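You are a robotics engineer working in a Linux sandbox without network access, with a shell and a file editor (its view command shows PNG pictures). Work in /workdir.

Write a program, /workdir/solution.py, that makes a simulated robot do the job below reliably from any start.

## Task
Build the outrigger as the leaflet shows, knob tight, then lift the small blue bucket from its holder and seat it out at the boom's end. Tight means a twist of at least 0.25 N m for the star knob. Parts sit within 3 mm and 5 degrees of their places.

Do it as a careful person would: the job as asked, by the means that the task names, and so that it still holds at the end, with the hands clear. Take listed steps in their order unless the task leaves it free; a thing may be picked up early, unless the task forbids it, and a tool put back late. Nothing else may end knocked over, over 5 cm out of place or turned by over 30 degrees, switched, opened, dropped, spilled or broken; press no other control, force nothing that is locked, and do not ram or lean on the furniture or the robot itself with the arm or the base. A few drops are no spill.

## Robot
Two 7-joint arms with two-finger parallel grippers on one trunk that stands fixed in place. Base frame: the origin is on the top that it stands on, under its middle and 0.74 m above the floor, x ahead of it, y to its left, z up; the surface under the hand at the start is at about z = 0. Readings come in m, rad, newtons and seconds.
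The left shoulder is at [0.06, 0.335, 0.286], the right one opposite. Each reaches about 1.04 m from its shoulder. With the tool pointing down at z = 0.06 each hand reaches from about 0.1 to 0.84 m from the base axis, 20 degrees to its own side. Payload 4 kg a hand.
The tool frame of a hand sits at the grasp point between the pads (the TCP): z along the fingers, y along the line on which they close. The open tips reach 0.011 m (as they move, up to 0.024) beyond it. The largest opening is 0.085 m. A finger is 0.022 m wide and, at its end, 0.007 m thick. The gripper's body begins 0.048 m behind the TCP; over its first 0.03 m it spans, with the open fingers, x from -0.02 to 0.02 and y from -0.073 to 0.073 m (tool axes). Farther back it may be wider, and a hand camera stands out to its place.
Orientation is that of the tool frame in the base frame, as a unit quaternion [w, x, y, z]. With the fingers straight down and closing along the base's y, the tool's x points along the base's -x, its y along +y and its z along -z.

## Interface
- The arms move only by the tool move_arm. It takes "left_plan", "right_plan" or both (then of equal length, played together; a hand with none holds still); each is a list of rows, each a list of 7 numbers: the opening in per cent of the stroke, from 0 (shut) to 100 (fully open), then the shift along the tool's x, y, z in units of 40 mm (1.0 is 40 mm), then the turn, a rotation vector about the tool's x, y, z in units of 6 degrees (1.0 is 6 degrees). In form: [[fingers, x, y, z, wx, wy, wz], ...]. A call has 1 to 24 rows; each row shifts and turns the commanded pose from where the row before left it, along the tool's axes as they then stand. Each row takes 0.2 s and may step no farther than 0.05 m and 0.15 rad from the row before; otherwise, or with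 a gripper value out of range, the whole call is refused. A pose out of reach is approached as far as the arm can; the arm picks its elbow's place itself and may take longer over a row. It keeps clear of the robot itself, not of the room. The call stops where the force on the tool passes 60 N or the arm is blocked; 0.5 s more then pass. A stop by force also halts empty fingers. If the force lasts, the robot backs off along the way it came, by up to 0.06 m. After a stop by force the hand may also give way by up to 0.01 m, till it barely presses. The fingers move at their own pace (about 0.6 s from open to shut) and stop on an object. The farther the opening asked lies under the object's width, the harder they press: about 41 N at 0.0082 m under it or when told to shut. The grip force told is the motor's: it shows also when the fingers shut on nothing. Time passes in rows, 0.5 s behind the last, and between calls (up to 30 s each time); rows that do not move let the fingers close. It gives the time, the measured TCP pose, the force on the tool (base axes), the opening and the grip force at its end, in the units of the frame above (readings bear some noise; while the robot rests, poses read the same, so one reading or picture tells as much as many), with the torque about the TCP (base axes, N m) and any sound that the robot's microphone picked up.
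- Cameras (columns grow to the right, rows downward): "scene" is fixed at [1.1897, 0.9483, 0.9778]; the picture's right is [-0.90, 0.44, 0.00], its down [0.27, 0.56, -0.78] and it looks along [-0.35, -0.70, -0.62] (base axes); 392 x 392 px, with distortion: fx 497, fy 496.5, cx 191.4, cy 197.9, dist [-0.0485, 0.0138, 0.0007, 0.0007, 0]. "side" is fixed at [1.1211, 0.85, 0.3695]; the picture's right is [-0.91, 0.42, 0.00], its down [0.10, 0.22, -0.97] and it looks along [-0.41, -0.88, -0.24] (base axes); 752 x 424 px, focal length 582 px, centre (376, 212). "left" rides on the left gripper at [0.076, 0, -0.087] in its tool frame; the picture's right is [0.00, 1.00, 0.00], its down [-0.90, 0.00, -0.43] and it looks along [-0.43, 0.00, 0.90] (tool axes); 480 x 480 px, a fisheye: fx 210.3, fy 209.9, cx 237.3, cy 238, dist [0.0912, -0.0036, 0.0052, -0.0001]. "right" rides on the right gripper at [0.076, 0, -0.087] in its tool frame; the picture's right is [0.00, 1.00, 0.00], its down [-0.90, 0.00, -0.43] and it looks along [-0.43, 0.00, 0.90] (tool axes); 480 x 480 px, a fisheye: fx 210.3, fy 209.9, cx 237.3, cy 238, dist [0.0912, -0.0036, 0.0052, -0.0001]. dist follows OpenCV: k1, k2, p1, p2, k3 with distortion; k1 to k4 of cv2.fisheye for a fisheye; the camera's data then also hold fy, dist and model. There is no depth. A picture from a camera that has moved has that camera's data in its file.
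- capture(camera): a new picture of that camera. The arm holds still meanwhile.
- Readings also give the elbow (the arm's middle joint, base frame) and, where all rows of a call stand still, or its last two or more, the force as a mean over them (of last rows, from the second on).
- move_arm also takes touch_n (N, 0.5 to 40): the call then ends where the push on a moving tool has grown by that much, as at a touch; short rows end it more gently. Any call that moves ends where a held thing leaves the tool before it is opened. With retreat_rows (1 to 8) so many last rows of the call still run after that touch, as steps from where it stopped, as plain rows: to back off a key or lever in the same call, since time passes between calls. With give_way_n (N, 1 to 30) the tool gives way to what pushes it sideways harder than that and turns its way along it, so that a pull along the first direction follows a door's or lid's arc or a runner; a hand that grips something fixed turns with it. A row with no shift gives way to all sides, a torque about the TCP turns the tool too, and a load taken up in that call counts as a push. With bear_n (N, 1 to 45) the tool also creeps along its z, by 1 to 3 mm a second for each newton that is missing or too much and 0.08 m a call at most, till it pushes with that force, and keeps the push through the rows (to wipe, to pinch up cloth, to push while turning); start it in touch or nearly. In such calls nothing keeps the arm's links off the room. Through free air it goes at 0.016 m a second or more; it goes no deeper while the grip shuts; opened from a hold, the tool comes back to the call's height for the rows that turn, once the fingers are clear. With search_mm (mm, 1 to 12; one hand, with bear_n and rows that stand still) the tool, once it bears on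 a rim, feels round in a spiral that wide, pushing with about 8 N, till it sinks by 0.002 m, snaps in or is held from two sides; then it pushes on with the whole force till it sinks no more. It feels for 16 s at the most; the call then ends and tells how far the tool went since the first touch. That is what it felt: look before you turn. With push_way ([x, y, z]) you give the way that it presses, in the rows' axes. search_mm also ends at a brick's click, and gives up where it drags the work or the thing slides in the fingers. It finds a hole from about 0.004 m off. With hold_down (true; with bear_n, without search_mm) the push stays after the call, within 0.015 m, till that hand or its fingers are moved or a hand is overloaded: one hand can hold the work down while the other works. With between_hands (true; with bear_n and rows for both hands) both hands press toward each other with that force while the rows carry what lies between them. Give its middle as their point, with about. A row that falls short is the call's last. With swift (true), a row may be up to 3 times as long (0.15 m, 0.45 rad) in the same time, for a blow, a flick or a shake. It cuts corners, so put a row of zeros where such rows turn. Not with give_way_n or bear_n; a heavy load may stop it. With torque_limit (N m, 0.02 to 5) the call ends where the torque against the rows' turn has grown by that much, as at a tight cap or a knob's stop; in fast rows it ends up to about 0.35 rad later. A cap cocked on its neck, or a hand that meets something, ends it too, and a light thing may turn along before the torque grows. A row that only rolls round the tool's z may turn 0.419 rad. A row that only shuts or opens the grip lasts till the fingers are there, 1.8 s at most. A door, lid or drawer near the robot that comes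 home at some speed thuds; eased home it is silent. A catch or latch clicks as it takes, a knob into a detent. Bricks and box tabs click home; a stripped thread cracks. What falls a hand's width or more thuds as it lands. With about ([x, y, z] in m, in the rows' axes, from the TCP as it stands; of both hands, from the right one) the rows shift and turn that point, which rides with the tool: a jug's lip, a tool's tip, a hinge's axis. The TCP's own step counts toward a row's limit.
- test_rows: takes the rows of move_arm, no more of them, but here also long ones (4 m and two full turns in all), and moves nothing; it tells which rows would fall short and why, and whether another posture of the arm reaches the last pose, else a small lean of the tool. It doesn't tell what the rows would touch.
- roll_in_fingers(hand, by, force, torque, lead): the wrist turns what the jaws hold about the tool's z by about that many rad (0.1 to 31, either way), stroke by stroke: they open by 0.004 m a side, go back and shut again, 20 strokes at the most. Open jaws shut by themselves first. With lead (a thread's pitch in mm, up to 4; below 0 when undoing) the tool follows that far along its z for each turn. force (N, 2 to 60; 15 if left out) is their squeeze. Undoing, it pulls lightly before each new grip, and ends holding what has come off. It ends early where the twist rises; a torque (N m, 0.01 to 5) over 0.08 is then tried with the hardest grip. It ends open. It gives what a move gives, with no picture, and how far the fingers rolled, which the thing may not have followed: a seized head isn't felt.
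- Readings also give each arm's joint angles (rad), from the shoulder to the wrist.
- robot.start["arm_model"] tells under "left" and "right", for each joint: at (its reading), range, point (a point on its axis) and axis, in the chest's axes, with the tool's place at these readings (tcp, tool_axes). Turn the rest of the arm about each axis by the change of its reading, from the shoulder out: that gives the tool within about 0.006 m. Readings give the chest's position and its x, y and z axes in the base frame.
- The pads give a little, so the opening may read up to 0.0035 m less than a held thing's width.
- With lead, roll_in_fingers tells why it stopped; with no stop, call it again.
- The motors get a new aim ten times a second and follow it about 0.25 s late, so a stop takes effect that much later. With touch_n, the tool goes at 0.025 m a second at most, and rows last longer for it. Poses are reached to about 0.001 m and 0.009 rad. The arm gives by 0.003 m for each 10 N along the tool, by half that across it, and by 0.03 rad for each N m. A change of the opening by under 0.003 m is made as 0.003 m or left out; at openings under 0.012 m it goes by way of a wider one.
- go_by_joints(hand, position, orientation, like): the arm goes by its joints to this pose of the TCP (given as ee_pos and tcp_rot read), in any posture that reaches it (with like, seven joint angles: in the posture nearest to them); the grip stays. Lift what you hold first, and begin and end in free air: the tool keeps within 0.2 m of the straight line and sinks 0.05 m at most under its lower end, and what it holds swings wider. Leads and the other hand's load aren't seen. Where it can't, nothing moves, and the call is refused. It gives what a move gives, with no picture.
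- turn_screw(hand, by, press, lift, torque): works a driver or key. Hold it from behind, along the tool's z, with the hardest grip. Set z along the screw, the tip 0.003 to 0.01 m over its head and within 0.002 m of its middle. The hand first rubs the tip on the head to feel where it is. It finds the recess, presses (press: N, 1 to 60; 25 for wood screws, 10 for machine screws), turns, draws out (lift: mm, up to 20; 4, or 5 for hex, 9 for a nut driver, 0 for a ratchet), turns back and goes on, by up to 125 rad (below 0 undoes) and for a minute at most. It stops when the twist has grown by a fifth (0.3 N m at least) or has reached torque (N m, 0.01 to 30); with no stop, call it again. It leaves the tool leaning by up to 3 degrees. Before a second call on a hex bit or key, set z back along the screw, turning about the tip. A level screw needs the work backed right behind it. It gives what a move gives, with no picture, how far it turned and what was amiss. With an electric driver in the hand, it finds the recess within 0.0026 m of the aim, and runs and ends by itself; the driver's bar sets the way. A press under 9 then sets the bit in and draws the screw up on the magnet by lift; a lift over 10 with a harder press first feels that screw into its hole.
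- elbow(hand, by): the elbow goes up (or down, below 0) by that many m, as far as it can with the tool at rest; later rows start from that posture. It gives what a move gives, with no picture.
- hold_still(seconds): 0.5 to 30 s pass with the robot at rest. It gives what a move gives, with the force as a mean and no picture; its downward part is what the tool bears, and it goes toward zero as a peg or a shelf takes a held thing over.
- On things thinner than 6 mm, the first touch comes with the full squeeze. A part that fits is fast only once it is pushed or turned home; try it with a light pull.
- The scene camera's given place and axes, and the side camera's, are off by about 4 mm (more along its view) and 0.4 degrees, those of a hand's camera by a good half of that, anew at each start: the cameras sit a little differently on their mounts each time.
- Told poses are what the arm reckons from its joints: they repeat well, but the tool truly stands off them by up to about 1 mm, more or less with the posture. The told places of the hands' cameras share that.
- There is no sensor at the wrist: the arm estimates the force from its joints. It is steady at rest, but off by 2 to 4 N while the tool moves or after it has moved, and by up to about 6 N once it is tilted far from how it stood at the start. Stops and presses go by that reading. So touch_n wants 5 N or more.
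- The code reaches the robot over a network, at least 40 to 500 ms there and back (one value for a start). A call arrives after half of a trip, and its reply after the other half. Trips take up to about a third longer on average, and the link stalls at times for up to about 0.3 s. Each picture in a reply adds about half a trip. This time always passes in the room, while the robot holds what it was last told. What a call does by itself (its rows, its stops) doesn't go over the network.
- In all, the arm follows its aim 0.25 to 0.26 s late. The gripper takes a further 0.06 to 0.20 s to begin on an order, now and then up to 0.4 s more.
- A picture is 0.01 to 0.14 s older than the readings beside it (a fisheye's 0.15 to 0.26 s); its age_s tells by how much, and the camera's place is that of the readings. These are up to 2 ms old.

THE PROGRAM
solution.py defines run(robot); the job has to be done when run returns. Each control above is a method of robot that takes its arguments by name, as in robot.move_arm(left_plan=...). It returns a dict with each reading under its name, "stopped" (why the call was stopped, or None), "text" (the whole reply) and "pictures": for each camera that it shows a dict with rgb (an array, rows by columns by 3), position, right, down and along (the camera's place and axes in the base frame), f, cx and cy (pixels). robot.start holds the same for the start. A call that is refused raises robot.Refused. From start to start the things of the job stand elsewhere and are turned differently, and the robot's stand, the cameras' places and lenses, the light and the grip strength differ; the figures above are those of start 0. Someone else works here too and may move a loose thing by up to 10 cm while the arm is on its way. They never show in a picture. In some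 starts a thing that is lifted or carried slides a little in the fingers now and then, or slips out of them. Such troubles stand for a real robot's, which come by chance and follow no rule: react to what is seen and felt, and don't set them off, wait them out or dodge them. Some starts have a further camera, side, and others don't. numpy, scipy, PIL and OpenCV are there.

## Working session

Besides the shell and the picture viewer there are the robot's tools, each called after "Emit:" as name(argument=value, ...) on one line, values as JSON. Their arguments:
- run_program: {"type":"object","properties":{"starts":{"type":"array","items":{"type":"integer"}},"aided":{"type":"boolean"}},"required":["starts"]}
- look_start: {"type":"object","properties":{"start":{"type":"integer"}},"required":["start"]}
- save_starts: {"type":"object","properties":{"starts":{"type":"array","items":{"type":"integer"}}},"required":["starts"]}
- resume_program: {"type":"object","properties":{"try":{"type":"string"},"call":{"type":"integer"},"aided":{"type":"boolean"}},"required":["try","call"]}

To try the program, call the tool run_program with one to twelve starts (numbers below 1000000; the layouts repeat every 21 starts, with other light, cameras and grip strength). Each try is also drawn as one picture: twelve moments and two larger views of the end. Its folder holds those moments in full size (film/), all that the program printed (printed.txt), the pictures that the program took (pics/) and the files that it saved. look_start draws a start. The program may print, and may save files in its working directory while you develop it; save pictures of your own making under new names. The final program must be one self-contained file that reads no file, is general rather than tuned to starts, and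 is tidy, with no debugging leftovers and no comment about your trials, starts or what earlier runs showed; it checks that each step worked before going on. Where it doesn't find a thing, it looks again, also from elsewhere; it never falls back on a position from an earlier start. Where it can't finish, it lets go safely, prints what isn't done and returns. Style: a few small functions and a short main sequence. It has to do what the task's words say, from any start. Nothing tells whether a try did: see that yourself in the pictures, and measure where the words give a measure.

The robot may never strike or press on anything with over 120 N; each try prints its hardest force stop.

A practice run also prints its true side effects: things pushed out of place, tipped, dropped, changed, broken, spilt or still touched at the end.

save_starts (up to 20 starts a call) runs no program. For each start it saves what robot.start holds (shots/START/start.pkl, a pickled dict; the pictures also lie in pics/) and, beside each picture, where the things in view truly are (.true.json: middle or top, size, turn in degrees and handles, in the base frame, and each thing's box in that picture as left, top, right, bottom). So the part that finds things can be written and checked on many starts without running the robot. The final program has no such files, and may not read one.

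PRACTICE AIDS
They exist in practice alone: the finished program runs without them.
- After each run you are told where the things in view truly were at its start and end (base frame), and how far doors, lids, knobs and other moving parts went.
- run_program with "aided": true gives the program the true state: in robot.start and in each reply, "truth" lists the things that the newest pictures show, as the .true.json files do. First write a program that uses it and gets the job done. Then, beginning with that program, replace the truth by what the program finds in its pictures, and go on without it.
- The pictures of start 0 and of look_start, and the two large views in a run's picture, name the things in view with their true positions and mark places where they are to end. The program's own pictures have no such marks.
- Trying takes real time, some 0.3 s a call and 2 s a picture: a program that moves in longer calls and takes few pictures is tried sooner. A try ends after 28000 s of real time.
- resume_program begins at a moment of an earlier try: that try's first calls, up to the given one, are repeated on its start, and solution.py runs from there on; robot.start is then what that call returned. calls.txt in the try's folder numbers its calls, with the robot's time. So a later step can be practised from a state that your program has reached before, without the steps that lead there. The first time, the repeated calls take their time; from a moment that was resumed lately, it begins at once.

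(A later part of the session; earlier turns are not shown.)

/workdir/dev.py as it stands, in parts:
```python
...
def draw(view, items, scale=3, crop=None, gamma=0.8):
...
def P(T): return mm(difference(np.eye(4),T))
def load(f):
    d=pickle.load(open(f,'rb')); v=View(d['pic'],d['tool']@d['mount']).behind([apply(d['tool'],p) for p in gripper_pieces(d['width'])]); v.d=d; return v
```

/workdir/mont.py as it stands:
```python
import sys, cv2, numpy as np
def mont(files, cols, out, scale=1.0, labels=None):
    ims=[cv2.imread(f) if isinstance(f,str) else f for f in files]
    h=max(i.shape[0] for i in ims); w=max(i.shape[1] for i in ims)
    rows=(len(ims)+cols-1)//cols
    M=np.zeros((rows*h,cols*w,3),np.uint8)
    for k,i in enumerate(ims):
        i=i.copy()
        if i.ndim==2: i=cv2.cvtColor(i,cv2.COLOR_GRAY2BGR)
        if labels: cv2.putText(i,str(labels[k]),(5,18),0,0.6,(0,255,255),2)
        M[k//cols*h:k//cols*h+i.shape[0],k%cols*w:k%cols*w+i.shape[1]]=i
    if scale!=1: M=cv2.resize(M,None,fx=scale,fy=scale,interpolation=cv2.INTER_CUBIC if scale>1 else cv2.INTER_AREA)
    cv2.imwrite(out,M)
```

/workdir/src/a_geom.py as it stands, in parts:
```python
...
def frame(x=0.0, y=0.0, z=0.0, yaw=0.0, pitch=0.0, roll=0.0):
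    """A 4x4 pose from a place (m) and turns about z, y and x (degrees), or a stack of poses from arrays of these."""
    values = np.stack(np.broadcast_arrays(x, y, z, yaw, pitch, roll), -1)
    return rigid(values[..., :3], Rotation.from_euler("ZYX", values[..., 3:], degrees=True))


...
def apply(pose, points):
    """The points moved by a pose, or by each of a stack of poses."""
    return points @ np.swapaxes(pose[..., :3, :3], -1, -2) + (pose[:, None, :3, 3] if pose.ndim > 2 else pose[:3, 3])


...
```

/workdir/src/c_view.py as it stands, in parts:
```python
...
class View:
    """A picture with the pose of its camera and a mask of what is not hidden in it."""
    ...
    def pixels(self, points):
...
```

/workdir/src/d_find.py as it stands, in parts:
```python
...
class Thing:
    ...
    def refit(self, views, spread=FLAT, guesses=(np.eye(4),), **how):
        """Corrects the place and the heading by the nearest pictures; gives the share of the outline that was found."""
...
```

Emit:
run_program(starts=[3027,3031,3026,3014,4046,4047,4048,4049], aided=true)

```text
start 3027: the program ran to its end; ended at 721 s after 249 calls; force stops 0; side effects: none; picture: runs/046_start3027/film.png
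truly, at the start (base frame, m): riser block middle [0.697, -0.186, 0.016], turned 89.0 degrees; boom middle [0.805, -0.271, 0.013], turned -90.0 degrees; carrier cross middle [0.53, 0.248, 0.024], turned 109.0 degrees; small bucket middle [0.557, -0.474, 0.082], turned 87.0 degrees; guide sleeve middle [0.753, -0.27, 0.029], turned 175.0 degrees; guide sleeve middle [0.763, 0.174, 0.039], turned -42.0 degrees; guide sleeve middle [0.705, 0.296, 0.029], turned -45.0 degrees; guide sleeve middle [0.603, 0.081, 0.029], turned -117.0 degrees; star knob middle [0.787, -0.514, 0.009], turned 133.0 degrees; outrigger leaflet middle [0.34, -0.253, 0.133], turned 88.0 degrees; small bucket handle middle [0.611, -0.477, 0.109], turned to -25.0 degrees (shut -25.0, open 205.0); small bucket holder middle [0.557, -0.474, 0.03], turned 87.0 degrees; calculator middle [0.31, 0.35, 0.01], turned 104.0 degrees
truly, at the end (base frame, m): riser block middle [0.605, -0.221, 0.028], turned 90.0 degrees; boom middle [0.605, -0.15, 0.056], turned 90.0 degrees; carrier cross middle [0.605, -0.014, 0.08], turned 90.0 degrees; small bucket middle [0.606, -0.013, 0.138], turned 90.0 degrees; guide sleeve middle [0.531, -0.015, 0.099], turned -163.0 degrees; guide sleeve middle [0.679, -0.013, 0.099], turned -62.0 degrees; guide sleeve middle [0.604, 0.06, 0.099], turned -74.0 degrees; guide sleeve middle [0.606, -0.088, 0.099], turned -147.0 degrees; star knob middle [0.605, -0.265, 0.065], turned 121.0 degrees; small bucket handle middle [0.661, -0.013, 0.165], turned to -25.0 degrees (shut -25.0, open 205.0); outrigger leaflet middle [0.34, -0.253, 0.133], turned 88.0 degrees; peg strip middle [0.773, 0.102, 0.013], turned 115.0 degrees
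truly, parts that move: small bucket handle turns from -25 (shut) to 205 (open) degrees: -25 at the start, -25 to -25 on the way, -25 at the end; light switch rocker turns from -7 (shut) to 7 (open) degrees: 7 at the start, 7 to 7 on the way, 7 at the end
Looking again: the held thing left the tool.
The outrigger is built, the knob is tight and the bucket is seated.

start 3031: the program ran to its end; ended at 717 s after 240 calls; force stops 0; side effects: none; picture: runs/046_start3031/film.png
truly, at the start (base frame, m): riser block middle [0.711, -0.28, 0.016], turned 80.0 degrees; boom middle [0.783, -0.136, 0.013], turned 90.0 degrees; carrier cross middle [0.585, 0.184, 0.024], turned 150.0 degrees; small bucket middle [0.622, -0.496, 0.082], turned 97.0 degrees; guide sleeve middle [0.551, -0.042, 0.029], turned 111.0 degrees; guide sleeve middle [0.713, -0.039, 0.029], turned -97.0 degrees; guide sleeve middle [0.591, 0.01, 0.029], turned 29.0 degrees; guide sleeve middle [0.511, -0.098, 0.029], turned 165.0 degrees; star knob middle [0.76, -0.455, 0.009], turned -86.0 degrees; outrigger leaflet middle [0.339, -0.24, 0.133], turned 82.0 degrees; small bucket handle middle [0.676, -0.489, 0.109], turned to -25.0 degrees (shut -25.0, open 205.0); small bucket holder middle [0.622, -0.496, 0.03], turned 97.0 degrees; calculator middle [0.31, 0.35, 0.01], turned 104.0 degrees; mug middle [0.31, -0.66, 0.048], turned -70.0 degrees
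truly, at the end (base frame, m): riser block middle [0.605, -0.22, 0.028], turned 90.0 degrees; boom middle [0.606, -0.15, 0.056], turned 90.0 degrees; carrier cross middle [0.606, -0.015, 0.08], turned 179.0 degrees; small bucket middle [0.607, -0.015, 0.138], turned 89.0 degrees; guide sleeve middle [0.532, -0.013, 0.099], turned 111.0 degrees; guide sleeve middle [0.68, -0.016, 0.099], turned -39.0 degrees; guide sleeve middle [0.607, 0.059, 0.099], turned 27.0 degrees; guide sleeve middle [0.605, -0.088, 0.099], turned 154.0 degrees; star knob middle [0.605, -0.265, 0.065], turned -113.0 degrees; small bucket handle middle [0.661, -0.015, 0.165], turned to -25.0 degrees (shut -25.0, open 205.0); outrigger leaflet middle [0.339, -0.24, 0.133], turned 82.0 degrees; peg strip middle [0.78, 0.16, 0.013], turned 90.0 degrees
truly, parts that move: small bucket handle turns from -25 (shut) to 205 (open) degrees: -25 at the start, -25 to -25 on the way, -25 at the end; light switch rocker turns from -7 (shut) to 7 (open) degrees: 7 at the start, 7 to 7 on the way, 7 at the end
Looking again: the left arm fell short.
The outrigger is built, the knob is tight and the bucket is seated.

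start 3026: the program ran to its end; ended at 808 s after 266 calls; force stops 0; side effects: none; picture: runs/046_start3026/film.png
truly, at the start (base frame, m): riser block middle [0.527, 0.1, 0.016], turned 137.0 degrees; boom middle [0.632, 0.121, 0.013], turned 134.0 degrees; carrier cross middle [0.173, 0.174, 0.024], turned 124.0 degrees; small bucket middle [0.734, -0.201, 0.082], turned 132.0 degrees; guide sleeve middle [0.307, 0.373, 0.039], turned -77.0 degrees; guide sleeve middle [0.467, 0.251, 0.029], turned -11.0 degrees; guide sleeve middle [0.424, 0.05, 0.029], turned -127.0 degrees; guide sleeve middle [0.27, 0.085, 0.029], turned -41.0 degrees; star knob middle [0.833, -0.105, 0.009], turned -83.0 degrees; peg strip middle [0.344, 0.336, 0.013], turned 125.0 degrees; outrigger leaflet middle [0.331, -0.301, 0.133], turned 120.0 degrees
truly, at the end (base frame, m): riser block middle [0.513, -0.081, 0.028], turned 135.0 degrees; boom middle [0.464, -0.032, 0.056], turned 135.0 degrees; carrier cross middle [0.369, 0.064, 0.08], turned 46.0 degrees; small bucket middle [0.368, 0.063, 0.138], turned 135.0 degrees; guide sleeve middle [0.317, 0.012, 0.099], turned -130.0 degrees; guide sleeve middle [0.421, 0.117, 0.099], turned -37.0 degrees; guide sleeve middle [0.422, 0.012, 0.099], turned -130.0 degrees; guide sleeve middle [0.316, 0.116, 0.099], turned -34.0 degrees; star knob middle [0.544, -0.113, 0.065], turned 166.0 degrees; small bucket handle middle [0.406, 0.102, 0.165], turned to -25.0 degrees (shut -25.0, open 205.0); outrigger leaflet middle [0.331, -0.301, 0.133], turned 120.0 degrees; peg strip middle [0.344, 0.336, 0.013], turned 125.0 degrees
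truly, parts that move: small bucket handle turns from -25 (shut) to 205 (open) degrees: -25 at the start, -25 to -25 on the way, -25 at the end; light switch rocker turns from -7 (shut) to 7 (open) degrees: 7 at the start, 7 to 7 on the way, 7 at the end
Looking again: the fingers met something on their way down.
The outrigger is built, the knob is tight and the bucket is seated.

start 3014: the program ran to its end; ended at 2705 s after 824 calls; force stops 0; side effects: og guide2 on the floor; picture: runs/046_start3014/film.png
truly, at the start (base frame, m): riser block middle [0.597, -0.015, 0.016], turned 142.0 degrees; boom middle [0.65, 0.03, 0.013], turned 133.0 degrees; carrier cross middle [0.153, 0.177, 0.024], turned -72.0 degrees; small bucket middle [0.694, -0.273, 0.082], turned 153.0 degrees; guide sleeve middle [0.372, 0.047, 0.029], turned -164.0 degrees; guide sleeve middle [0.256, 0.345, 0.029], turned -46.0 degrees; guide sleeve middle [0.48, 0.078, 0.029], turned 2.0 degrees; guide sleeve middle [0.49, 0.155, 0.029], turned 102.0 degrees; star knob middle [0.808, -0.141, 0.009], turned -111.0 degrees; outrigger leaflet middle [0.315, -0.277, 0.133], turned 140.0 degrees; small bucket handle middle [0.719, -0.224, 0.109], turned to -25.0 degrees (shut -25.0, open 205.0); peg strip middle [0.368, 0.311, 0.013], turned 135.0 degrees; small bucket holder middle [0.694, -0.273, 0.03], turned 153.0 degrees
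truly, at the end (base frame, m): riser block middle [0.513, -0.082, 0.028], turned 135.0 degrees; boom middle [0.463, -0.032, 0.056], turned 135.0 degrees; carrier cross middle [0.368, 0.064, 0.08], turned -135.0 degrees; small bucket middle [0.694, -0.273, 0.082], turned 153.0 degrees; guide sleeve middle [0.42, 0.011, 0.099], turned -127.0 degrees; guide sleeve middle [0.42, 0.116, 0.099], turned -102.0 degrees; guide sleeve middle [0.304, 0.535, -0.732], turned -10.0 degrees; guide sleeve middle [0.316, 0.116, 0.099], turned -134.0 degrees; star knob middle [0.544, -0.113, 0.065], turned -151.0 degrees; small bucket handle middle [0.719, -0.224, 0.109], turned to -25.0 degrees (shut -25.0, open 205.0); small bucket holder middle [0.694, -0.273, 0.03], turned 153.0 degrees; mug middle [0.615, -0.601, 0.048], turned -25.0 degrees; peg strip middle [0.368, 0.311, 0.013], turned 135.0 degrees; light switch rocker middle [0.944, -0.449, 0.453], turned to 7.0 degrees (shut -7.0, open 7.0); outrigger leaflet middle [0.314, -0.208, 0.133], turned 165.0 degrees
truly, parts that move: small bucket handle turns from -25 (shut) to 205 (open) degrees: -25 at the start, -25 to -25 on the way, -25 at the end; light switch rocker turns from -7 (shut) to 7 (open) degrees: 7 at the start, 7 to 7 on the way, 7 at the end
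Looking again: the held thing left the tool.
Looking again: the boom is not where it was.
Looking again: the held thing left the tool.
Looking again: no sleeve was found.
Looking again: no sleeve was found.
Looking again: no sleeve was found.
Looking again: no sleeve was found.
Looking again: no sleeve was found.
Looking again: no sleeve was found.
Looking again: no sleeve was found.
Looking again: no sleeve was found.
Looking again: no sleeve was found.
Stopped: no sleeve was found. Not done: sleeve, bucket.

start 4046: the program ran to its end; ended at 679 s after 187 calls; force stops 0; side effects: none; picture: runs/046_start4046/film.png
truly, at the start (base frame, m): riser block middle [0.609, -0.023, 0.016], turned -53.0 degrees; boom middle [0.615, 0.084, 0.013], turned 136.0 degrees; carrier cross middle [0.175, 0.097, 0.024], turned -43.0 degrees; small bucket middle [0.692, -0.26, 0.082], turned 137.0 degrees; guide sleeve middle [0.652, 0.111, 0.029], turned -97.0 degrees; guide sleeve middle [0.463, 0.203, 0.029], turned -108.0 degrees; guide sleeve middle [0.261, 0.336, 0.029], turned 93.0 degrees; guide sleeve middle [0.378, -0.012, 0.029], turned -75.0 degrees; star knob middle [0.796, -0.104, 0.009], turned 179.0 degrees; outrigger leaflet middle [0.345, -0.263, 0.133], turned 123.0 degrees; small bucket handle middle [0.729, -0.221, 0.109], turned to -25.0 degrees (shut -25.0, open 205.0); peg strip middle [0.368, 0.311, 0.013], turned 135.0 degrees; small bucket holder middle [0.692, -0.26, 0.03], turned 137.0 degrees
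truly, at the end (base frame, m): riser block middle [0.512, -0.081, 0.028], turned -46.0 degrees; boom middle [0.463, -0.032, 0.056], turned 135.0 degrees; carrier cross middle [0.368, 0.063, 0.08], turned -45.0 degrees; small bucket middle [0.368, 0.065, 0.138], turned 135.0 degrees; guide sleeve middle [0.42, 0.116, 0.099], turned -111.0 degrees; guide sleeve middle [0.316, 0.115, 0.099], turned -132.0 degrees; guide sleeve middle [0.421, 0.012, 0.099], turned 39.0 degrees; guide sleeve middle [0.316, 0.011, 0.099], turned -168.0 degrees; star knob middle [0.544, -0.113, 0.065], turned 146.0 degrees; small bucket handle middle [0.406, 0.104, 0.165], turned to -25.0 degrees (shut -25.0, open 205.0); outrigger leaflet middle [0.345, -0.263, 0.133], turned 123.0 degrees; peg strip middle [0.368, 0.311, 0.013], turned 135.0 degrees
truly, parts that move: small bucket handle turns from -25 (shut) to 205 (open) degrees: -25 at the start, -25 to -25 on the way, -25 at the end; light switch rocker turns from -7 (shut) to 7 (open) degrees: 7 at the start, 7 to 7 on the way, 7 at the end
The outrigger is built, the knob is tight and the bucket is seated.

start 4047: the program ran to its end; ended at 593 s after 183 calls; force stops 0; side effects: none; picture: runs/046_start4047/film.png
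truly, at the start (base frame, m): riser block middle [0.544, -0.163, 0.016], turned -92.0 degrees; boom middle [0.396, -0.378, 0.013], turned 1.0 degrees; carrier cross middle [0.837, -0.115, 0.024], turned 97.0 degrees; small bucket middle [0.107, -0.181, 0.082], turned 2.0 degrees; guide sleeve middle [0.679, -0.21, 0.029], turned 170.0 degrees; guide sleeve middle [0.436, -0.259, 0.029], turned -32.0 degrees; guide sleeve middle [0.671, -0.123, 0.029], turned 82.0 degrees; guide sleeve middle [0.721, -0.388, 0.029], turned -156.0 degrees; star knob middle [0.366, -0.234, 0.009], turned 156.0 degrees; outrigger leaflet middle [0.466, 0.098, 0.133], turned 16.0 degrees; peg strip middle [0.71, -0.33, 0.013], turned 0.0 degrees
truly, at the end (base frame, m): riser block middle [0.331, -0.155, 0.028], turned 0.0 degrees; boom middle [0.401, -0.155, 0.056], turned 0.0 degrees; carrier cross middle [0.536, -0.155, 0.08], turned 180.0 degrees; small bucket middle [0.536, -0.154, 0.138], turned -1.0 degrees; guide sleeve middle [0.536, -0.08, 0.099], turned -169.0 degrees; guide sleeve middle [0.462, -0.155, 0.099], turned -22.0 degrees; guide sleeve middle [0.536, -0.229, 0.099], turned 71.0 degrees; guide sleeve middle [0.61, -0.155, 0.099], turned -135.0 degrees; star knob middle [0.285, -0.155, 0.065], turned 145.0 degrees; small bucket handle middle [0.535, -0.209, 0.165], turned to -25.0 degrees (shut -25.0, open 205.0); outrigger leaflet middle [0.466, 0.098, 0.133], turned 16.0 degrees; peg strip middle [0.71, -0.33, 0.013], turned 0.0 degrees
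truly, parts that move: small bucket handle turns from -25 (shut) to 205 (open) degrees: -25 at the start, -25 to -25 on the way, -25 at the end; light switch rocker turns from -7 (shut) to 7 (open) degrees: 7 at the start, 7 to 7 on the way, 7 at the end
The outrigger is built, the knob is tight and the bucket is seated.

start 4048: the program ran to its end; ended at 746 s after 241 calls; force stops 0; side effects: none; picture: runs/046_start4048/film.png
truly, at the start (base frame, m): riser block middle [0.595, -0.013, 0.016], turned 132.0 degrees; boom middle [0.577, 0.108, 0.013], turned 134.0 degrees; carrier cross middle [0.337, 0.133, 0.024], turned -126.0 degrees; small bucket middle [0.7, -0.266, 0.082], turned 125.0 degrees; guide sleeve middle [0.436, 0.058, 0.029], turned 69.0 degrees; guide sleeve middle [0.551, -0.075, 0.041], turned 133.0 degrees; guide sleeve middle [0.494, 0.058, 0.029], turned 35.0 degrees; guide sleeve middle [0.525, 0.243, 0.029], turned -140.0 degrees; star knob middle [0.754, -0.016, 0.009], turned -17.0 degrees; outrigger leaflet middle [0.255, -0.158, 0.133], turned 132.0 degrees; peg strip middle [0.368, 0.311, 0.013], turned 135.0 degrees; small bucket handle middle [0.745, -0.235, 0.109], turned to -25.0 degrees (shut -25.0, open 205.0); small bucket holder middle [0.7, -0.266, 0.03], turned 125.0 degrees
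truly, at the end (base frame, m): riser block middle [0.513, -0.081, 0.028], turned 135.0 degrees; boom middle [0.464, -0.032, 0.056], turned 135.0 degrees; carrier cross middle [0.369, 0.063, 0.08], turned -135.0 degrees; small bucket middle [0.369, 0.064, 0.138], turned 136.0 degrees; guide sleeve middle [0.421, 0.116, 0.099], turned 63.0 degrees; guide sleeve middle [0.421, 0.011, 0.099], turned 148.0 degrees; guide sleeve middle [0.316, 0.01, 0.099], turned 51.0 degrees; guide sleeve middle [0.316, 0.115, 0.099], turned -177.0 degrees; star knob middle [0.544, -0.113, 0.065], turned -53.0 degrees; small bucket handle middle [0.407, 0.103, 0.165], turned to -25.0 degrees (shut -25.0, open 205.0); outrigger leaflet middle [0.255, -0.158, 0.133], turned 132.0 degrees; peg strip middle [0.368, 0.311, 0.013], turned 135.0 degrees
truly, parts that move: small bucket handle turns from -25 (shut) to 205 (open) degrees: -25 at the start, -25 to -25 on the way, -25 at the end; light switch rocker turns from -7 (shut) to 7 (open) degrees: 7 at the start, 7 to 7 on the way, 7 at the end
The outrigger is built, the knob is tight and the bucket is seated.

start 4049: the program ran to its end; ended at 1056 s after 205 calls; force stops 0; side effects: none; picture: runs/046_start4049/film.png
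truly, at the start (base frame, m): riser block middle [0.698, -0.269, 0.016], turned 80.0 degrees; boom middle [0.802, -0.221, 0.013], turned 86.0 degrees; carrier cross middle [0.649, 0.032, 0.024], turned -88.0 degrees; small bucket middle [0.592, -0.493, 0.082], turned 103.0 degrees; guide sleeve middle [0.725, -0.099, 0.029], turned 35.0 degrees; guide sleeve middle [0.809, -0.016, 0.029], turned 27.0 degrees; guide sleeve middle [0.571, 0.185, 0.029], turned 102.0 degrees; guide sleeve middle [0.649, 0.246, 0.029], turned 10.0 degrees; star knob middle [0.758, -0.489, 0.009], turned 5.0 degrees; outrigger leaflet middle [0.319, -0.247, 0.133], turned 103.0 degrees; small bucket handle middle [0.645, -0.481, 0.109], turned to -25.0 degrees (shut -25.0, open 205.0); small bucket holder middle [0.592, -0.493, 0.03], turned 103.0 degrees; mug middle [0.31, -0.66, 0.048], turned -70.0 degrees
truly, at the end (base frame, m): riser block middle [0.606, -0.219, 0.028], turned 90.0 degrees; boom middle [0.605, -0.149, 0.057], turned 90.0 degrees; carrier cross middle [0.525, 0.076, 0.024], turned -90.0 degrees; small bucket middle [0.592, -0.493, 0.082], turned 103.0 degrees; guide sleeve middle [0.725, -0.099, 0.029], turned 35.0 degrees; guide sleeve middle [0.809, -0.016, 0.029], turned 27.0 degrees; guide sleeve middle [0.571, 0.185, 0.029], turned 102.0 degrees; guide sleeve middle [0.649, 0.246, 0.029], turned 10.0 degrees; star knob middle [0.605, -0.264, 0.065], turned -40.0 degrees; small bucket handle middle [0.645, -0.481, 0.109], turned to -25.0 degrees (shut -25.0, open 205.0); small bucket holder middle [0.592, -0.493, 0.03], turned 103.0 degrees; outrigger leaflet middle [0.319, -0.247, 0.133], turned 103.0 degrees; calculator middle [0.31, 0.35, 0.01], turned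 104.0 degrees
truly, parts that move: small bucket handle turns from -25 (shut) to 205 (open) degrees: -25 at the start, -25 to -25 on the way, -25 at the end; light switch rocker turns from -7 (shut) to 7 (open) degrees: 7 at the start, 7 to 7 on the way, 7 at the end
Looking again: the boom is not where it was.
Looking again: the held thing left the tool.
Looking again: the knob is not on its seat.
Stopped: the knob did not come tight. Not done: knob, cross, sleeve, sleeve, sleeve, sleeve, bucket.
```

```bash
cd /workdir && L=runs/046_start4049/log.txt; n=$(grep -n "plan_step knob" $L | head -1 | cut -d: -f1); tail -n +$((n-6)) $L | grep -v "^  #.*move_arm {'[a-z]*_plan': [0-9]*} .*w[0-9.]*$" | sed 's/  */ /g' | cut -c1-330 | head -70
```

```text
 #106 t258 move_arm {'right_plan': 4} p[ 604.5 -215.2 74. ] F[-1.2 -0.3 2.3] w52.8 
 #107 t260 move_arm {'right_plan': 7} p[ 604.1 -215.3 98.8] F[-0.1 0.5 -0.4] w52.8 
 #108 t262 move_arm {'right_plan': 8} p[ 604.2 -215.8 128.9] F[-0.7 0.9 0.7] w52.8 
settle right [13.9s]
refit[22] boom share 0.96 moved [-0.6 0.3 -0. 0. -0. -0.2] at [70.6 1. 44. 0. -0. -0.3] ERR [-0.2 -1. -0.5]
fit_part === boom DONE [70.6 1. 44. 0. -0. -0.3] [40.5s]
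plan_step knob right cost 0.3 pick [-12.97 0.66 0.03 1.19 -10. 0. ] place [ 7.01 0.49 0.09 -2.1 -10. -0. ] [0.0s]
 #110 t267 move_arm {'right_plan': 22} p[ 756.6 -489.6 78. ] F[-0.3 0.9 0.5] w58.9 
refit[23] knob share 0.71 moved [ 0.3 -0. 0. 0. -0. 1.1] at [-269.6 -152.5 0. 0. -0. -85.6] ERR [-0.7 -0.9 0. ]
 #112 t270 move_arm {'right_plan': 7} p[ 756.6 -489.2 53.6] F[0.2 1.1 0.9] w58.5 
 #113 t272 move_arm {'right_plan': 7, 'touch_n': 10} p[ 756. -489.1 27.4] F[0.8 2.4 1.3] w58.9 
 #114 t274 move_arm {'right_plan': 4} p[ 756.1 -489.2 27.6] F[0.4 0.6 0.8] w38.8 
 #115 t276 move_arm {'right_plan': 7} p[ 755.8 -489.3 47.8] F[-0.8 -0.1 1.6] w38.8 
hold[24] knob moved [ 0.6 -0.1 1.1 0.1 0.4 0. ] w 38.8 ERR [-0.8 -1. 0.7]
 #117 t278 move_arm {'right_plan': 21} p[ 754.6 -485.9 138.4] F[ 1.4 1. -0.3] w0.0 q[-0.3 1. -0.1 0.8 0.1 1.2 -0. ] stopped in row 6 (right hand): the held thing left the tool 
fit_part TROUBLE the held thing left the tool
 #118 t280 move_arm {'right_plan': 4} p[ 754.7 -485.9 138.4] F[ 1. 0.6 -0.3] w57.8 
 #119 t282 move_arm {'right_plan': 7} p[ 754.7 -486.1 163.4] F[1.1 0.5 0.9] w57.8 
 #120 t285 move_arm {'right_plan': 8} p[ 753.8 -486.5 193.2] F[-0.3 0.9 2. ] w57.8 
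 #121 t287 move_arm {'right_plan': 6} p[ 754.4 -485.9 200.3] F[-0.9 1. 0.6] w57.8 
 #122 t291 move_arm {'right_plan': 16} p[ 538.1 -273.3 246.3] F[-0.2 0.8 -0.1] w57.8 
refit[25] knob share 0.33 moved [ 0. 0.6 0. -0. 0. -0. ] at [-45. 0.6 63.3 -0. 0. -0. ] ERR [326. 101.4 63.3]
 #124 t294 move_arm {'right_plan': 13} p[ 617.7 -427.8 320. ] F[-0.7 -0.8 -0.3] w57.8 
 #126 t298 move_arm {'right_plan': 12} p[ 639.4 -195.3 319.4] F[0.5 0.9 1.1] w57.8 
 #128 t302 move_arm {'left_plan': 13} p[602.8 88.5 319.3] F[0.9 1.7 1.3] w42.6 
 #130 t305 move_arm {'left_plan': 11} p[539.3 269.6 320.2] F[ 4. -0.7 -0.8] w42.6 
 #132 t309 move_arm {'right_plan': 13} p[ 480.4 -330.6 459.4] F[1. 0.6 1.4] w57.8 
 #133 t312 move_arm {'left_plan': 15} p[416.5 -20.4 320.5] F[3.5 1. 1.9] w42.6 
 #135 t317 move_arm {'right_plan': 11} p[ 525. -473.1 315. ] F[-1.2 -0.5 0.2] w57.8 
fallen[26] knob 3 views share 1.04 [-372. -101. 9.] tilt 180 slopes [-0. 0.] T TRUE tilt 180 err [ 0. -1. 0.]
 #137 t327 move_arm {'right_plan': 10} p[ 659.9 -537.5 319.6] F[-0.8 0.4 1.2] w57.8 
 #139 t331 move_arm {'right_plan': 14} p[ 606.1 -336.6 139.3] F[-0.2 -0.6 0.8] w57.8 
 #141 t335 move_arm {'right_plan': 16} p[ 656. -501.7 320.4] F[-1.1 1.5 0.3] w57.8 
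fallen[27] knob 3 views share 1.01 [-371. -101. 9.] tilt 0 slopes [0. 0.] up TRUE tilt 180 err [ 0. -0. -0.]
survey 5 views; plate [ 606.85 -219.86 -0. -0. -0. 89.91]; plate* [0, 0, 0, 0]; riser* [0, 0, 12, 0]; boom* [71, 1, 44, 0]; leaflet [-26, 289, 0, 13]; bucket [-274, 15, 14, 14]; holder [-274, 15, 0, 14]; strip [381, -170, 0, 0]; cross [297, 83, 0, -90]; knob [-371, -101, 0, 36]; sleeve [467, -40, 0, -90]; sleeve [203, -202, 0, -
plan_step knob right cost 0.5 pick [-22. 0.7 0.03 -6.94 0. 0. ] place [ 6.79 0.55 0.09 18.11 -0. -0. ] [0.3s]
 #143 t346 move_arm {'right_plan': 15} p[ 709.2 -592.3 77.4] F[-0.2 0. 2. ] w57.8 
refit[28] knob share 0.67 moved [-2.3 -0.8 -0. -0. 0. -1. ] at [-372.7 -102.8 0. 0. -0. 35.1] ERR [-1.8 -2.1 -0. ]
 #145 t348 move_arm {'right_plan': 7} p[ 708.5 -592.1 51.3] F[0.1 0.1 2. ] w57.8 
 #146 t350 move_arm {'right_plan': 7, 'touch_n': 10} p[ 709.3 -592.6 27. ] F[0. 0.5 0.7] w57.8 
 #147 t352 move_arm {'right_plan': 4} p[ 709.5 -592.6 27.1] F[0.1 0.8 1.5] w39.5 
 #148 t354 move_arm {'right_plan': 7} p[ 709.3 -592.5 46.7] F[0.6 0. 1.2] w39.5 
hold[29] knob moved [-0.3 -0.3 2.2 -0.4 0.7 0. ] w 39.5 ERR [-1.4 -2.6 3.2]
 #150 t359 move_arm {'right_plan': 15} p[ 733.6 -407.4 140.2] F[ 0.4 -0.5 0.6] w39.5 
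 #151 t363 move_arm {'right_plan': 14} p[ 606.6 -265.6 129. ] F[1.3 1. 1.1] w39.5 
hold[30] knob moved [-0.1 -0.1 0.1 -0.2 0.4 -0. ] w 39.5 ERR [ 0.6 -2.6 2.6]
refit[31] plate share 0.68 moved [ 0.5 0.7 0. 0. -0. 0.1] at [ 0.5 0.7 0. 0. -0. 0.1]
 #153 t366 move_arm {'right_plan': 7, 'touch_n': 12} p[ 606. -264.2 109.5] F[0. 0.9 1.6] w39.5 
 #154 t368 move_arm {'right_plan': 7, 'touch_n': 8} p[ 607.3 -264.4 87.4] F[3.3 0.6 2.8] w39.5 
 #155 t370 move_arm {'right_plan': 4} p[ 606.5 -264.5 86.9] F[0. 0.2 0.5] w57.8 
 #156 t372 move_arm {'right_plan': 7} p[ 606.1 -264.5 112. ] F[0.2 0.1 0.7] w57.8 
 #157 t374 move_arm {'right_plan': 8} p[ 606.4 -264.1 142. ] F[-0.2 0.3 0.6] w57.8 
refit[32] knob share 0.44 moved [-5.2 -1.7 -0. 0. -0. -0.8] at [-42.8 -4.5 63.3 0. -0. 89.3] ERR [ 2.3 -5.3 7.3]
fit_part TROUBLE the knob is not on its seat
 #159 t377 move_arm {'right_plan': 10} p[ 606.4 -264.4 200. ] F[-0.1 0.8 0.5] w57.8 
 #160 t380 move_arm {'right_plan': 10} p[ 537.6 -272.7 246.2] F[0.6 1.1 1.4] w57.8 
refit[33] knob share 0.64 moved [ 0.1 -0. -0. -0. -0. 26.7] at [-44.9 -0. 63.3 -0. -0. 26.7] ERR [ 0.2 -0.8 7.3]
 #162 t384 move_arm {'right_plan': 13} p[ 617.9 -427.3 320.1] F[-0.1 1. 1. ] w57.8 
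 #164 t387 move_arm {'left_plan': 10} p[314.1 75.5 340.9] F[ 3.8 -0.9 -0.4] w42.6 
 #165 t390 move_arm {'right_plan': 12} p[ 639.8 -196.2 319.3] F[-1.4 1.3 1.8] w57.8 
 #167 t394 move_arm {'left_plan': 14} p[603.4 89.1 319.5] F[ 2.8 -1.6 1.4] w42.6 
 #169 t397 move_arm {'left_plan': 11} p[537.1 268.2 320.8] F[3.3 0.6 2. ] w42.6 
 #171 t401 move_arm {'right_plan': 13} p[ 479.8 -330.7 459.5] F[-0.8 0.4 1.1] w57.8 
 #172 t405 move_arm {'left_plan': 15} p[418.2 -20.2 319.6] F[3.4 2.4 1.2] w42.6 
 #174 t410 move_arm {'right_plan': 11} p[ 525.1 -473. 315. ] F[ 0.5 -0.5 1.6] w57.8 
 #176 t415 move_arm {'left_plan': 11} p[372.4 150. 339.2] F[ 4.3 -1.4 2.1] w42.6 
 #177 t419 move_arm {'right_plan': 17} p[ 658.7 -121. 224.1] F[0.6 1.6 1.1] w57.8 
refit[34] sleeve share 0.98 moved [ 1.5 -1.6 0. 0. -0. 0.1] at [ 120.9 -118.5 0. 0. -0. -90.8] ERR [-0.1 -0.5 -0. ]
survey 5 views; plate [ 606.85 -219.86 -0. -0. -0. 89.91]; plate* [0, 0, 0, 0]; riser* [0, 0, 12, 0]; boom* [71, 1, 44, 0]; knob* [-45, 0, 63, 27]; leaflet [-26, 289, 0, 13]; bucket [-274, 15, 14, 14]; holder [-274, 15, 0, 14]; strip [381, -171, 0, 0]; cross [297, 83, 0, -90]; sleeve [467, -40, 0, -91]; sleeve [406, 37, 0, -90];
 #179 t423 move_arm {'right_plan': 11} p[ 607. -264.6 139.1] F[1. 0.9 1. ] w57.8 
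```

```bash
cd /workdir && L=runs/046_start4049/log.txt; grep -A30 "#179 " $L | sed 's/  */ /g; s/q\[[^]]*\]//' | cut -c1-330 | head -14; ls runs/046_start4049 | grep -E "26|27|28|29|3[0-3]"; sed -n '/^def fallen/,/^dev.fallen/p' wrap.py | tail -5 | cut -c1-260; python3 - <<'E'
import cv2,glob
from mont import mont
ims=[]
for f in sorted(glob.glob('runs/046_start4049/fit2[3-9]*.jpg')+glob.glob('runs/046_start4049/fit3[0-3]*.jpg')):
    im=cv2.imread(f); print(f,im.shape)
E
```

```text
 #179 t423 move_arm {'right_plan': 11} p[ 607. -264.6 139.1] F[1. 0.9 1. ] w57.8 
 #180 t425 move_arm {'right_plan': 7} p[ 607. -264.9 113.4] F[0.3 1.8 2.4] w57.8 
 #181 t427 move_arm {'right_plan': 7, 'touch_n': 10} p[ 607. -264.8 88.6] F[0.9 0.5 0.8] w57.8 
 #182 t490 roll_in_fingers {'hand': 'right', 'by': 15, 'force': 15, 'torque': 0.3, 'lead': 1.25} p[ 604.8 -264.4 92.9] F[-0.4 1.3 1.5] w58.1 ['fingers rolled: 14.992', 'strokes: 6']
 #183 t551 roll_in_fingers {'hand': 'right', 'by': 15, 'force': 15, 'torque': 0.3, 'lead': 1.25} p[ 605.2 -265.3 93.2] F[-1.3 0. 1.6] w44.8 ['fingers rolled: 13.09', 'strokes: 5']
 #184 t610 roll_in_fingers {'hand': 'right', 'by': 15, 'force': 15, 'torque': 0.3, 'lead': 1.25} p[ 606.2 -265.2 94.5] F[0.7 0.7 1.5] w44.5 ['fingers rolled: 12.566', 'strokes: 5']
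 #185 t642 roll_in_fingers {'hand': 'right', 'by': 8, 'force': 15, 'torque': 0.3, 'lead': 1.25} p[ 605.4 -264.9 98.7] F[ 0.3 -0.6 1.7] w6.5  the grip shut on nothing ['fingers rolled: 3.142', 'strokes: 2']
 #186 t644 move_arm {'right_plan': 10} p[ 605.6 -264.5 158.7] F[ 0.1 -0.4 1.3] w58.1 
 #187 t647 move_arm {'right_plan': 8} p[ 605.1 -264.5 200.2] F[-0.8 0.2 1.1] w58.1 
 #188 t649 move_arm {'right_plan': 9} p[ 606.4 -264.5 139.4] F[-0.2 1. 2.3] w58.1 
 #189 t652 move_arm {'right_plan': 7} p[ 606.6 -264.7 114. ] F[ 0.1 -0.4 1.9] w58.1 
 #190 t654 move_arm {'right_plan': 7, 'touch_n': 10} p[ 607.3 -264.6 88.6] F[0.2 1. 1.5] w58.1 
 #191 t717 roll_in_fingers {'hand': 'right', 'by': 15, 'force': 15, 'torque': 0.3, 'lead': 1.25} p[ 604.7 -265.6 92.3] F[-0.2 0.1 2. ] w58.1 ['fingers rolled: 14.992', 'strokes: 6']
 #192 t777 roll_in_fingers {'hand': 'right', 'by': 15, 'force': 15, 'torque': 0.3, 'lead': 1.25} p[ 605.5 -266.7 92.9] F[0. 0.7 1.7] w44.8 ['fingers rolled: 12.741', 'strokes: 5']
fallen26.pkl
fallen27.pkl
fit26_fallen_knob.jpg
fit27_fallen_knob.jpg
fit28.pkl
fit28_knob.jpg
fit29_hold_knob.jpg
fit30_hold_knob.jpg
fit31.pkl
fit31_plate.jpg
fit32.pkl
fit32_knob.jpg
fit33.pkl
fit33_knob.jpg
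hold29.pkl
hold30.pkl
    log(f'fallen[{K[0]}] {name} {len(views)} views share {share:.2f} {desc(t)}'+(f" TRUE tilt {tr[0].get('tilt',0)} err {((apply(t.pose,np.array([0,0,TN[name][1]]))-tr[0]['centre'])*1000).round()}" if tr else ''))
    cv2.imwrite(f'fit{K[0]:02d}_fallen_{name}.jpg',np.hstack([draw(v,[(t.shape,t.pose)],1) for v in views]))
    pickle.dump(([(v.picture,v.pose,v.clear>0) for v in views],name,centre,[(k.name,k.pose) for k in known],t.pose,tr),open(f'fallen{K[0]:02d}.pkl','wb'))
    return share,t
dev.fallen=fallen
runs/046_start4049/fit23_knob.jpg (960, 960, 3)
runs/046_start4049/fit24_hold_knob.jpg (960, 960, 3)
runs/046_start4049/fit25_knob.jpg (960, 960, 3)
runs/046_start4049/fit26_fallen_knob.jpg (480, 1440, 3)
runs/046_start4049/fit27_fallen_knob.jpg (480, 1440, 3)
runs/046_start4049/fit28_knob.jpg (960, 960, 3)
runs/046_start4049/fit29_hold_knob.jpg (960, 960, 3)
runs/046_start4049/fit30_hold_knob.jpg (960, 960, 3)
runs/046_start4049/fit31_plate.jpg (960, 960, 3)
runs/046_start4049/fit32_knob.jpg (960, 960, 3)
runs/046_start4049/fit33_knob.jpg (960, 960, 3)
```

```bash
cd /workdir && cat > t104.py <<'E'
from dev import *
d='runs/046_start4049/'
FLIP=frame(z=.018,roll=180)
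def crop(v,pose,items,h=45,k=4):
    c=v.pixels(apply(pose,np.array([[0,0,.009]])))[0].round().astype(int).clip(h,480-h)
    return draw(v,items,k,(c[0]-h,c[1]-h,c[0]+h,c[1]+h))
ims=[]
V,name,centre,known,pose,tr=pickle.load(open(d+'fallen27.pkl','rb'))
for p,T,c in V:
    v=View(p,T); v.clear=np.float32(c); ims.append(crop(v,pose,[]))
for n in (23,28,32,33):
    pic,T,clear,_,before,after=pickle.load(open(d+f'fit{n}.pkl','rb')); v=View(pic,T); v.clear=np.float32(clear)
    ims.append(crop(v,after,[]))
    if n==28: k=v,after
    for F in (frame(),FLIP):
        t=Thing('knob',before@F); s=t.refit([v],guesses=GUESSES['knob']); print(n,round(s,2),P(t.pose)[:3],end=' | ')
    print()
pic,T,tool,w,_,b,held=pickle.load(open(d+'hold29.pkl','rb')); ims.append(crop(View(pic,T),tool@held,[],60,3))
mont(ims,4,'v/m.png',0.8)
E
python3 t104.py
```

```text
23 0.71 [ 758.87 -489.74    0.  ] | 23 0.59 [ 757.7  -489.39   18.  ] | 
28 0.67 [ 709.09 -592.78   -0.  ] | 28 0.9 [ 707.46 -591.95   18.  ] | 
32 0.44 [ 611.31 -262.71   63.3 ] | 32 0.74 [ 609.49 -263.37   81.3 ] | 
33 0.64 [ 606.79 -264.76   63.3 ] | 33 0.64 [ 606.65 -264.79   81.3 ] | 
```

View /workdir/v/m.png

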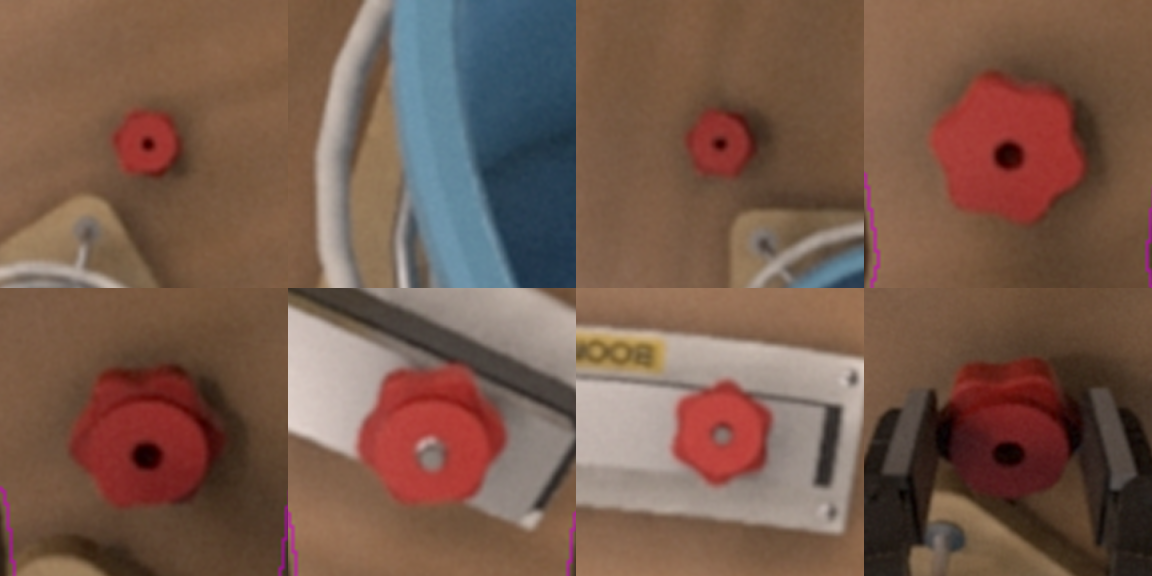

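```bash
cd /workdir && cat > t105.py <<'E'
from dev import *
import re
FLIP=frame(z=.018,roll=180)
def data():
  D=[]
  for f in sorted(glob.glob('runs/0[234]*/log.txt')):
    d=os.path.dirname(f); tilt=0
    for l in open(f):
        m=re.match(r'fallen\[\d+\] knob.*TRUE tilt (\S+)',l)
        if m: tilt=float(m[1])
        if l.startswith(('hold[','DROP')) and 'knob' in l: tilt=None if tilt else 0
        m=re.match(r'refit\[(\d+)\] knob share (\S+) moved \[(.*?)\] at \[(.*?)\]( ERR \[(.*?)\])?',l)
        if m and os.path.exists(f'{d}/fit{int(m[1]):02d}.pkl'):
            x=pickle.load(open(f'{d}/fit{int(m[1]):02d}.pkl','rb'))
            if len(x)!=6: continue
            pic,T,clear,_,before,after=x
            if float(m[2])<.45 or abs(after[2,2])<.99 or after[2,3]>.035 or T[2,3]>.2: continue
            v=View(pic,T); v.clear=np.float32(clear); D.append((d[5:],int(m[1]),tilt,v,before))
  return D
if __name__=='__main__':
  R=[]
  for d,n,tilt,v,before in data():
    up=before if before[2,2]>0 else before@FLIP; s=[Thing('knob',p).refit([v],guesses=GUESSES['knob']) for p in (up,up@FLIP)]
    R.append(s[0]-s[1])
    if s[0]-s[1]<.05 or tilt or before[2,2]<0: print(d,n,tilt,'est',round(before[2,2]),np.round(s,2),'camz',round(v.pose[2,3],3))
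  print(len(R),np.percentile(R,[0,5,25,50,100]))
E
python3 t105.py
```

```text
030_start187 22 0 est 1 [0.74 0.96] camz 0.164
032_start175 24 180.0 est -1 [1.   0.99] camz 0.19
032_start203 25 0.0 est 1 [0.62 0.65] camz 0.184
040_start4007 21 0 est 1 [0.65 0.61] camz 0.177
041_start4006 22 0 est 1 [0.72 0.67] camz 0.184
041_start4012 15 0 est 1 [0.8  0.76] camz 0.182
041_start4033 19 0 est 1 [0.78 0.77] camz 0.183
046_start3026 22 0 est 1 [0.71 0.67] camz 0.186
046_start4049 28 180.0 est 1 [0.67 0.9 ] camz 0.17
129 [-0.23  0.04  0.12  0.16  0.29]
```

```bash
cd /workdir && L=runs/046_start3014/log.txt; n=$(grep -n "TROUBLE the held" $L | tail -1 | cut -d: -f1); sed -n "$((n-9)),$((n))p" $L | sed 's/  */ /g; s/q\[[^]]*\]//' | cut -c1-200; grep "^survey" $L | grep -o "leaflet \[[^]]*\]\|[0-9]* views" | tr '\n' ' '; echo; tail -n +$n $L | grep -E "^fallen|^refit|stopped" | sed 's/  */ /g; s/q\[[^]]*\]//' | cut -c1-150 | head -14; python3 - <<'E'
import re,numpy as np
for l in open('/workdir/runs/046_start3014/log.txt'):
    m=re.match(r'  #(\d+) .* F\[(.*?)\]',l)
    if m and int(m[1])>230 and np.linalg.norm(np.array(m[2].split(),float))>7: print(l[:150].strip())
E
```

```text
 #212 t673 move_arm {'right_plan': 20} p[568.5 47.4 75.6] F[-2.1 1.5 1. ] w52.4 
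 #213 t675 elbow {'hand': 'right', 'by': 0.25} p[568.5 47.6 75.3] F[-0.4 0.5 0. ] w52.4  ['right hand out of reach, approached as far as the arm can: row 1']
refit[34] boom share 0.98 moved [-0.3 0. -0. 0. -0. -0.1] at [ 49. -128.9 -0. 0. -0. -0.8] ERR [ 0.5 -0.2 -0.5]
 #215 t678 move_arm {'right_plan': 7} p[566.5 47.7 49.6] F[-2.3 0.6 0.7] w52.4 
 #216 t680 move_arm {'right_plan': 7, 'touch_n': 10} p[567. 47.9 25.3] F[-0.7 0.1 0.9] w52.4 
 #217 t682 move_arm {'right_plan': 4} p[567. 47.8 25.4] F[-1.6 -1.1 0.7] w34.0 
 #218 t684 move_arm {'right_plan': 7} p[566.9 47.7 45.1] F[-1.9 1.1 -4.2] w34.0 
hold[35] boom moved [-0.1 -0.1 -1.1 -0.1 0.1 0.1] w 34.0 ERR [-0.3 0.3 -0.4]
 #220 t687 move_arm {'right_plan': 15} p[510.1 7.6 140.1] F[-1.6 0.8 -0.3] w0.0  stopped in row 9 (right hand): the held thing left the tool ['heard: thud']
fit_part TROUBLE the held thing left the tool
5 views leaflet [2, 281, 0, 5] 11 views leaflet [1, 279, 0, 5] 11 views leaflet [2, 280, 0, 5] 11 views leaflet [1, 279, 0, 5] 8 views leaflet [52, 234, 0, 30] 11 views leaflet [50, 235, 0, 29] 11 views leaflet [50, 234, 0, 29] 11 views leaflet [50, 234, 0, 30] 11 views leaflet [50, 235, 0, 29] 11 views leaflet [50, 234, 0, 29] 11 views leaflet [52, 231, 0, 30] 11 views leaflet [52, 232, 0, 30] 11 views leaflet [52, 232, 0, 30] 
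refit[36] boom share 0.49 moved [-2.8 0.2 0. -0. 0. -0.2] at [67.2 0.2 44. -0. 0. -0.2] ERR [13.7 98.4 43.5]
fallen[37] boom 3 views share 1.05 [ 54. -99. 6.] tilt 0 slopes [-0. -0.] up TRUE tilt 0 err [-0. 1. -0.]
fallen[38] boom 3 views share 1.05 [ 54. -98. 6.] tilt 0 slopes [0. 0.] up TRUE tilt 0 err [-0. 1. -1.]
refit[39] sleeve share 0.98 moved [ 0. -0.4 0.6 0. 0. 0. ] at [ 187.3 -175.4 7.9 66.2 71.2 -66.2] ERR [ 0.2 0. -0.1]
fallen[40] boom 3 views share 1.04 [ 54. -98. 6.] tilt 0 slopes [0. 0.] up TRUE tilt 0 err [-1. 1. -1.]
fallen[41] boom 3 views share 1.05 [ 54. -98. 6.] tilt 0 slopes [0. 0.] up TRUE tilt 0 err [-0. 0. -1.]
refit[42] sleeve share 0.98 moved [ 0. -0.9 0.2 -0.1 0. 0. ] at [ 187.2 -175.4 7.9 66.1 71.3 -66.1] ERR [ 0.1 0.1 -0.1]
refit[43] boom share 0.99 moved [ 0.2 -0.2 -0. 0. -0. 0.1] at [ 54.3 -98.5 -0. 0. -0. -0.1] ERR [ 0.8 -0.3 -0.5]
refit[46] plate share 0.99 moved [-0.2 0.6 -0. -0. 0. 0. ] at [-0.2 0.6 -0. -0. 0. 0. ]
refit[47] boom share 0.94 moved [-0. 0.2 -0. 0. -0. -0. ] at [69.8 0.8 44. -0. -0. 0. ] ERR [ 0.7 0.1 -0.5]
refit[48] knob share 0.80 moved [ 0.4 0. 0. -0. 0. 1.2] at [-251.5 -166. 0. -0. 0. -126.3] ERR [ 0.5 0.1 -0. ]
refit[51] plate share 0.97 moved [-0.7 0.1 -0. 0. -0. -0.2] at [-0.7 0.1 -0. 0. -0. -0.2]
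refit[52] knob share 0.95 moved [ 0.4 -0.6 -0. -0. 0. -1.2] at [ -46.4 0.4 63.3 0. 0. -136.3] ERR [-1. -0.4 0.3]
refit[53] cross share 0.82 moved [ 0.4 -0.5 -0. -0. -0. -0.2] at [ 435.9 72.3 0. -0. 0. -116.8] ERR [-0.2 0.3 0. ]
#303 t938 move_arm {'left_plan': 6, 'touch_n': 10} p[509.7 -78.6  73.9] F[-2.1  3.4  7.7] w34.0
#304 t940 move_arm {'left_plan': 6} p[509.9 -78.9  73.8] F[-0.8  3.8  7.6] w34.0
```

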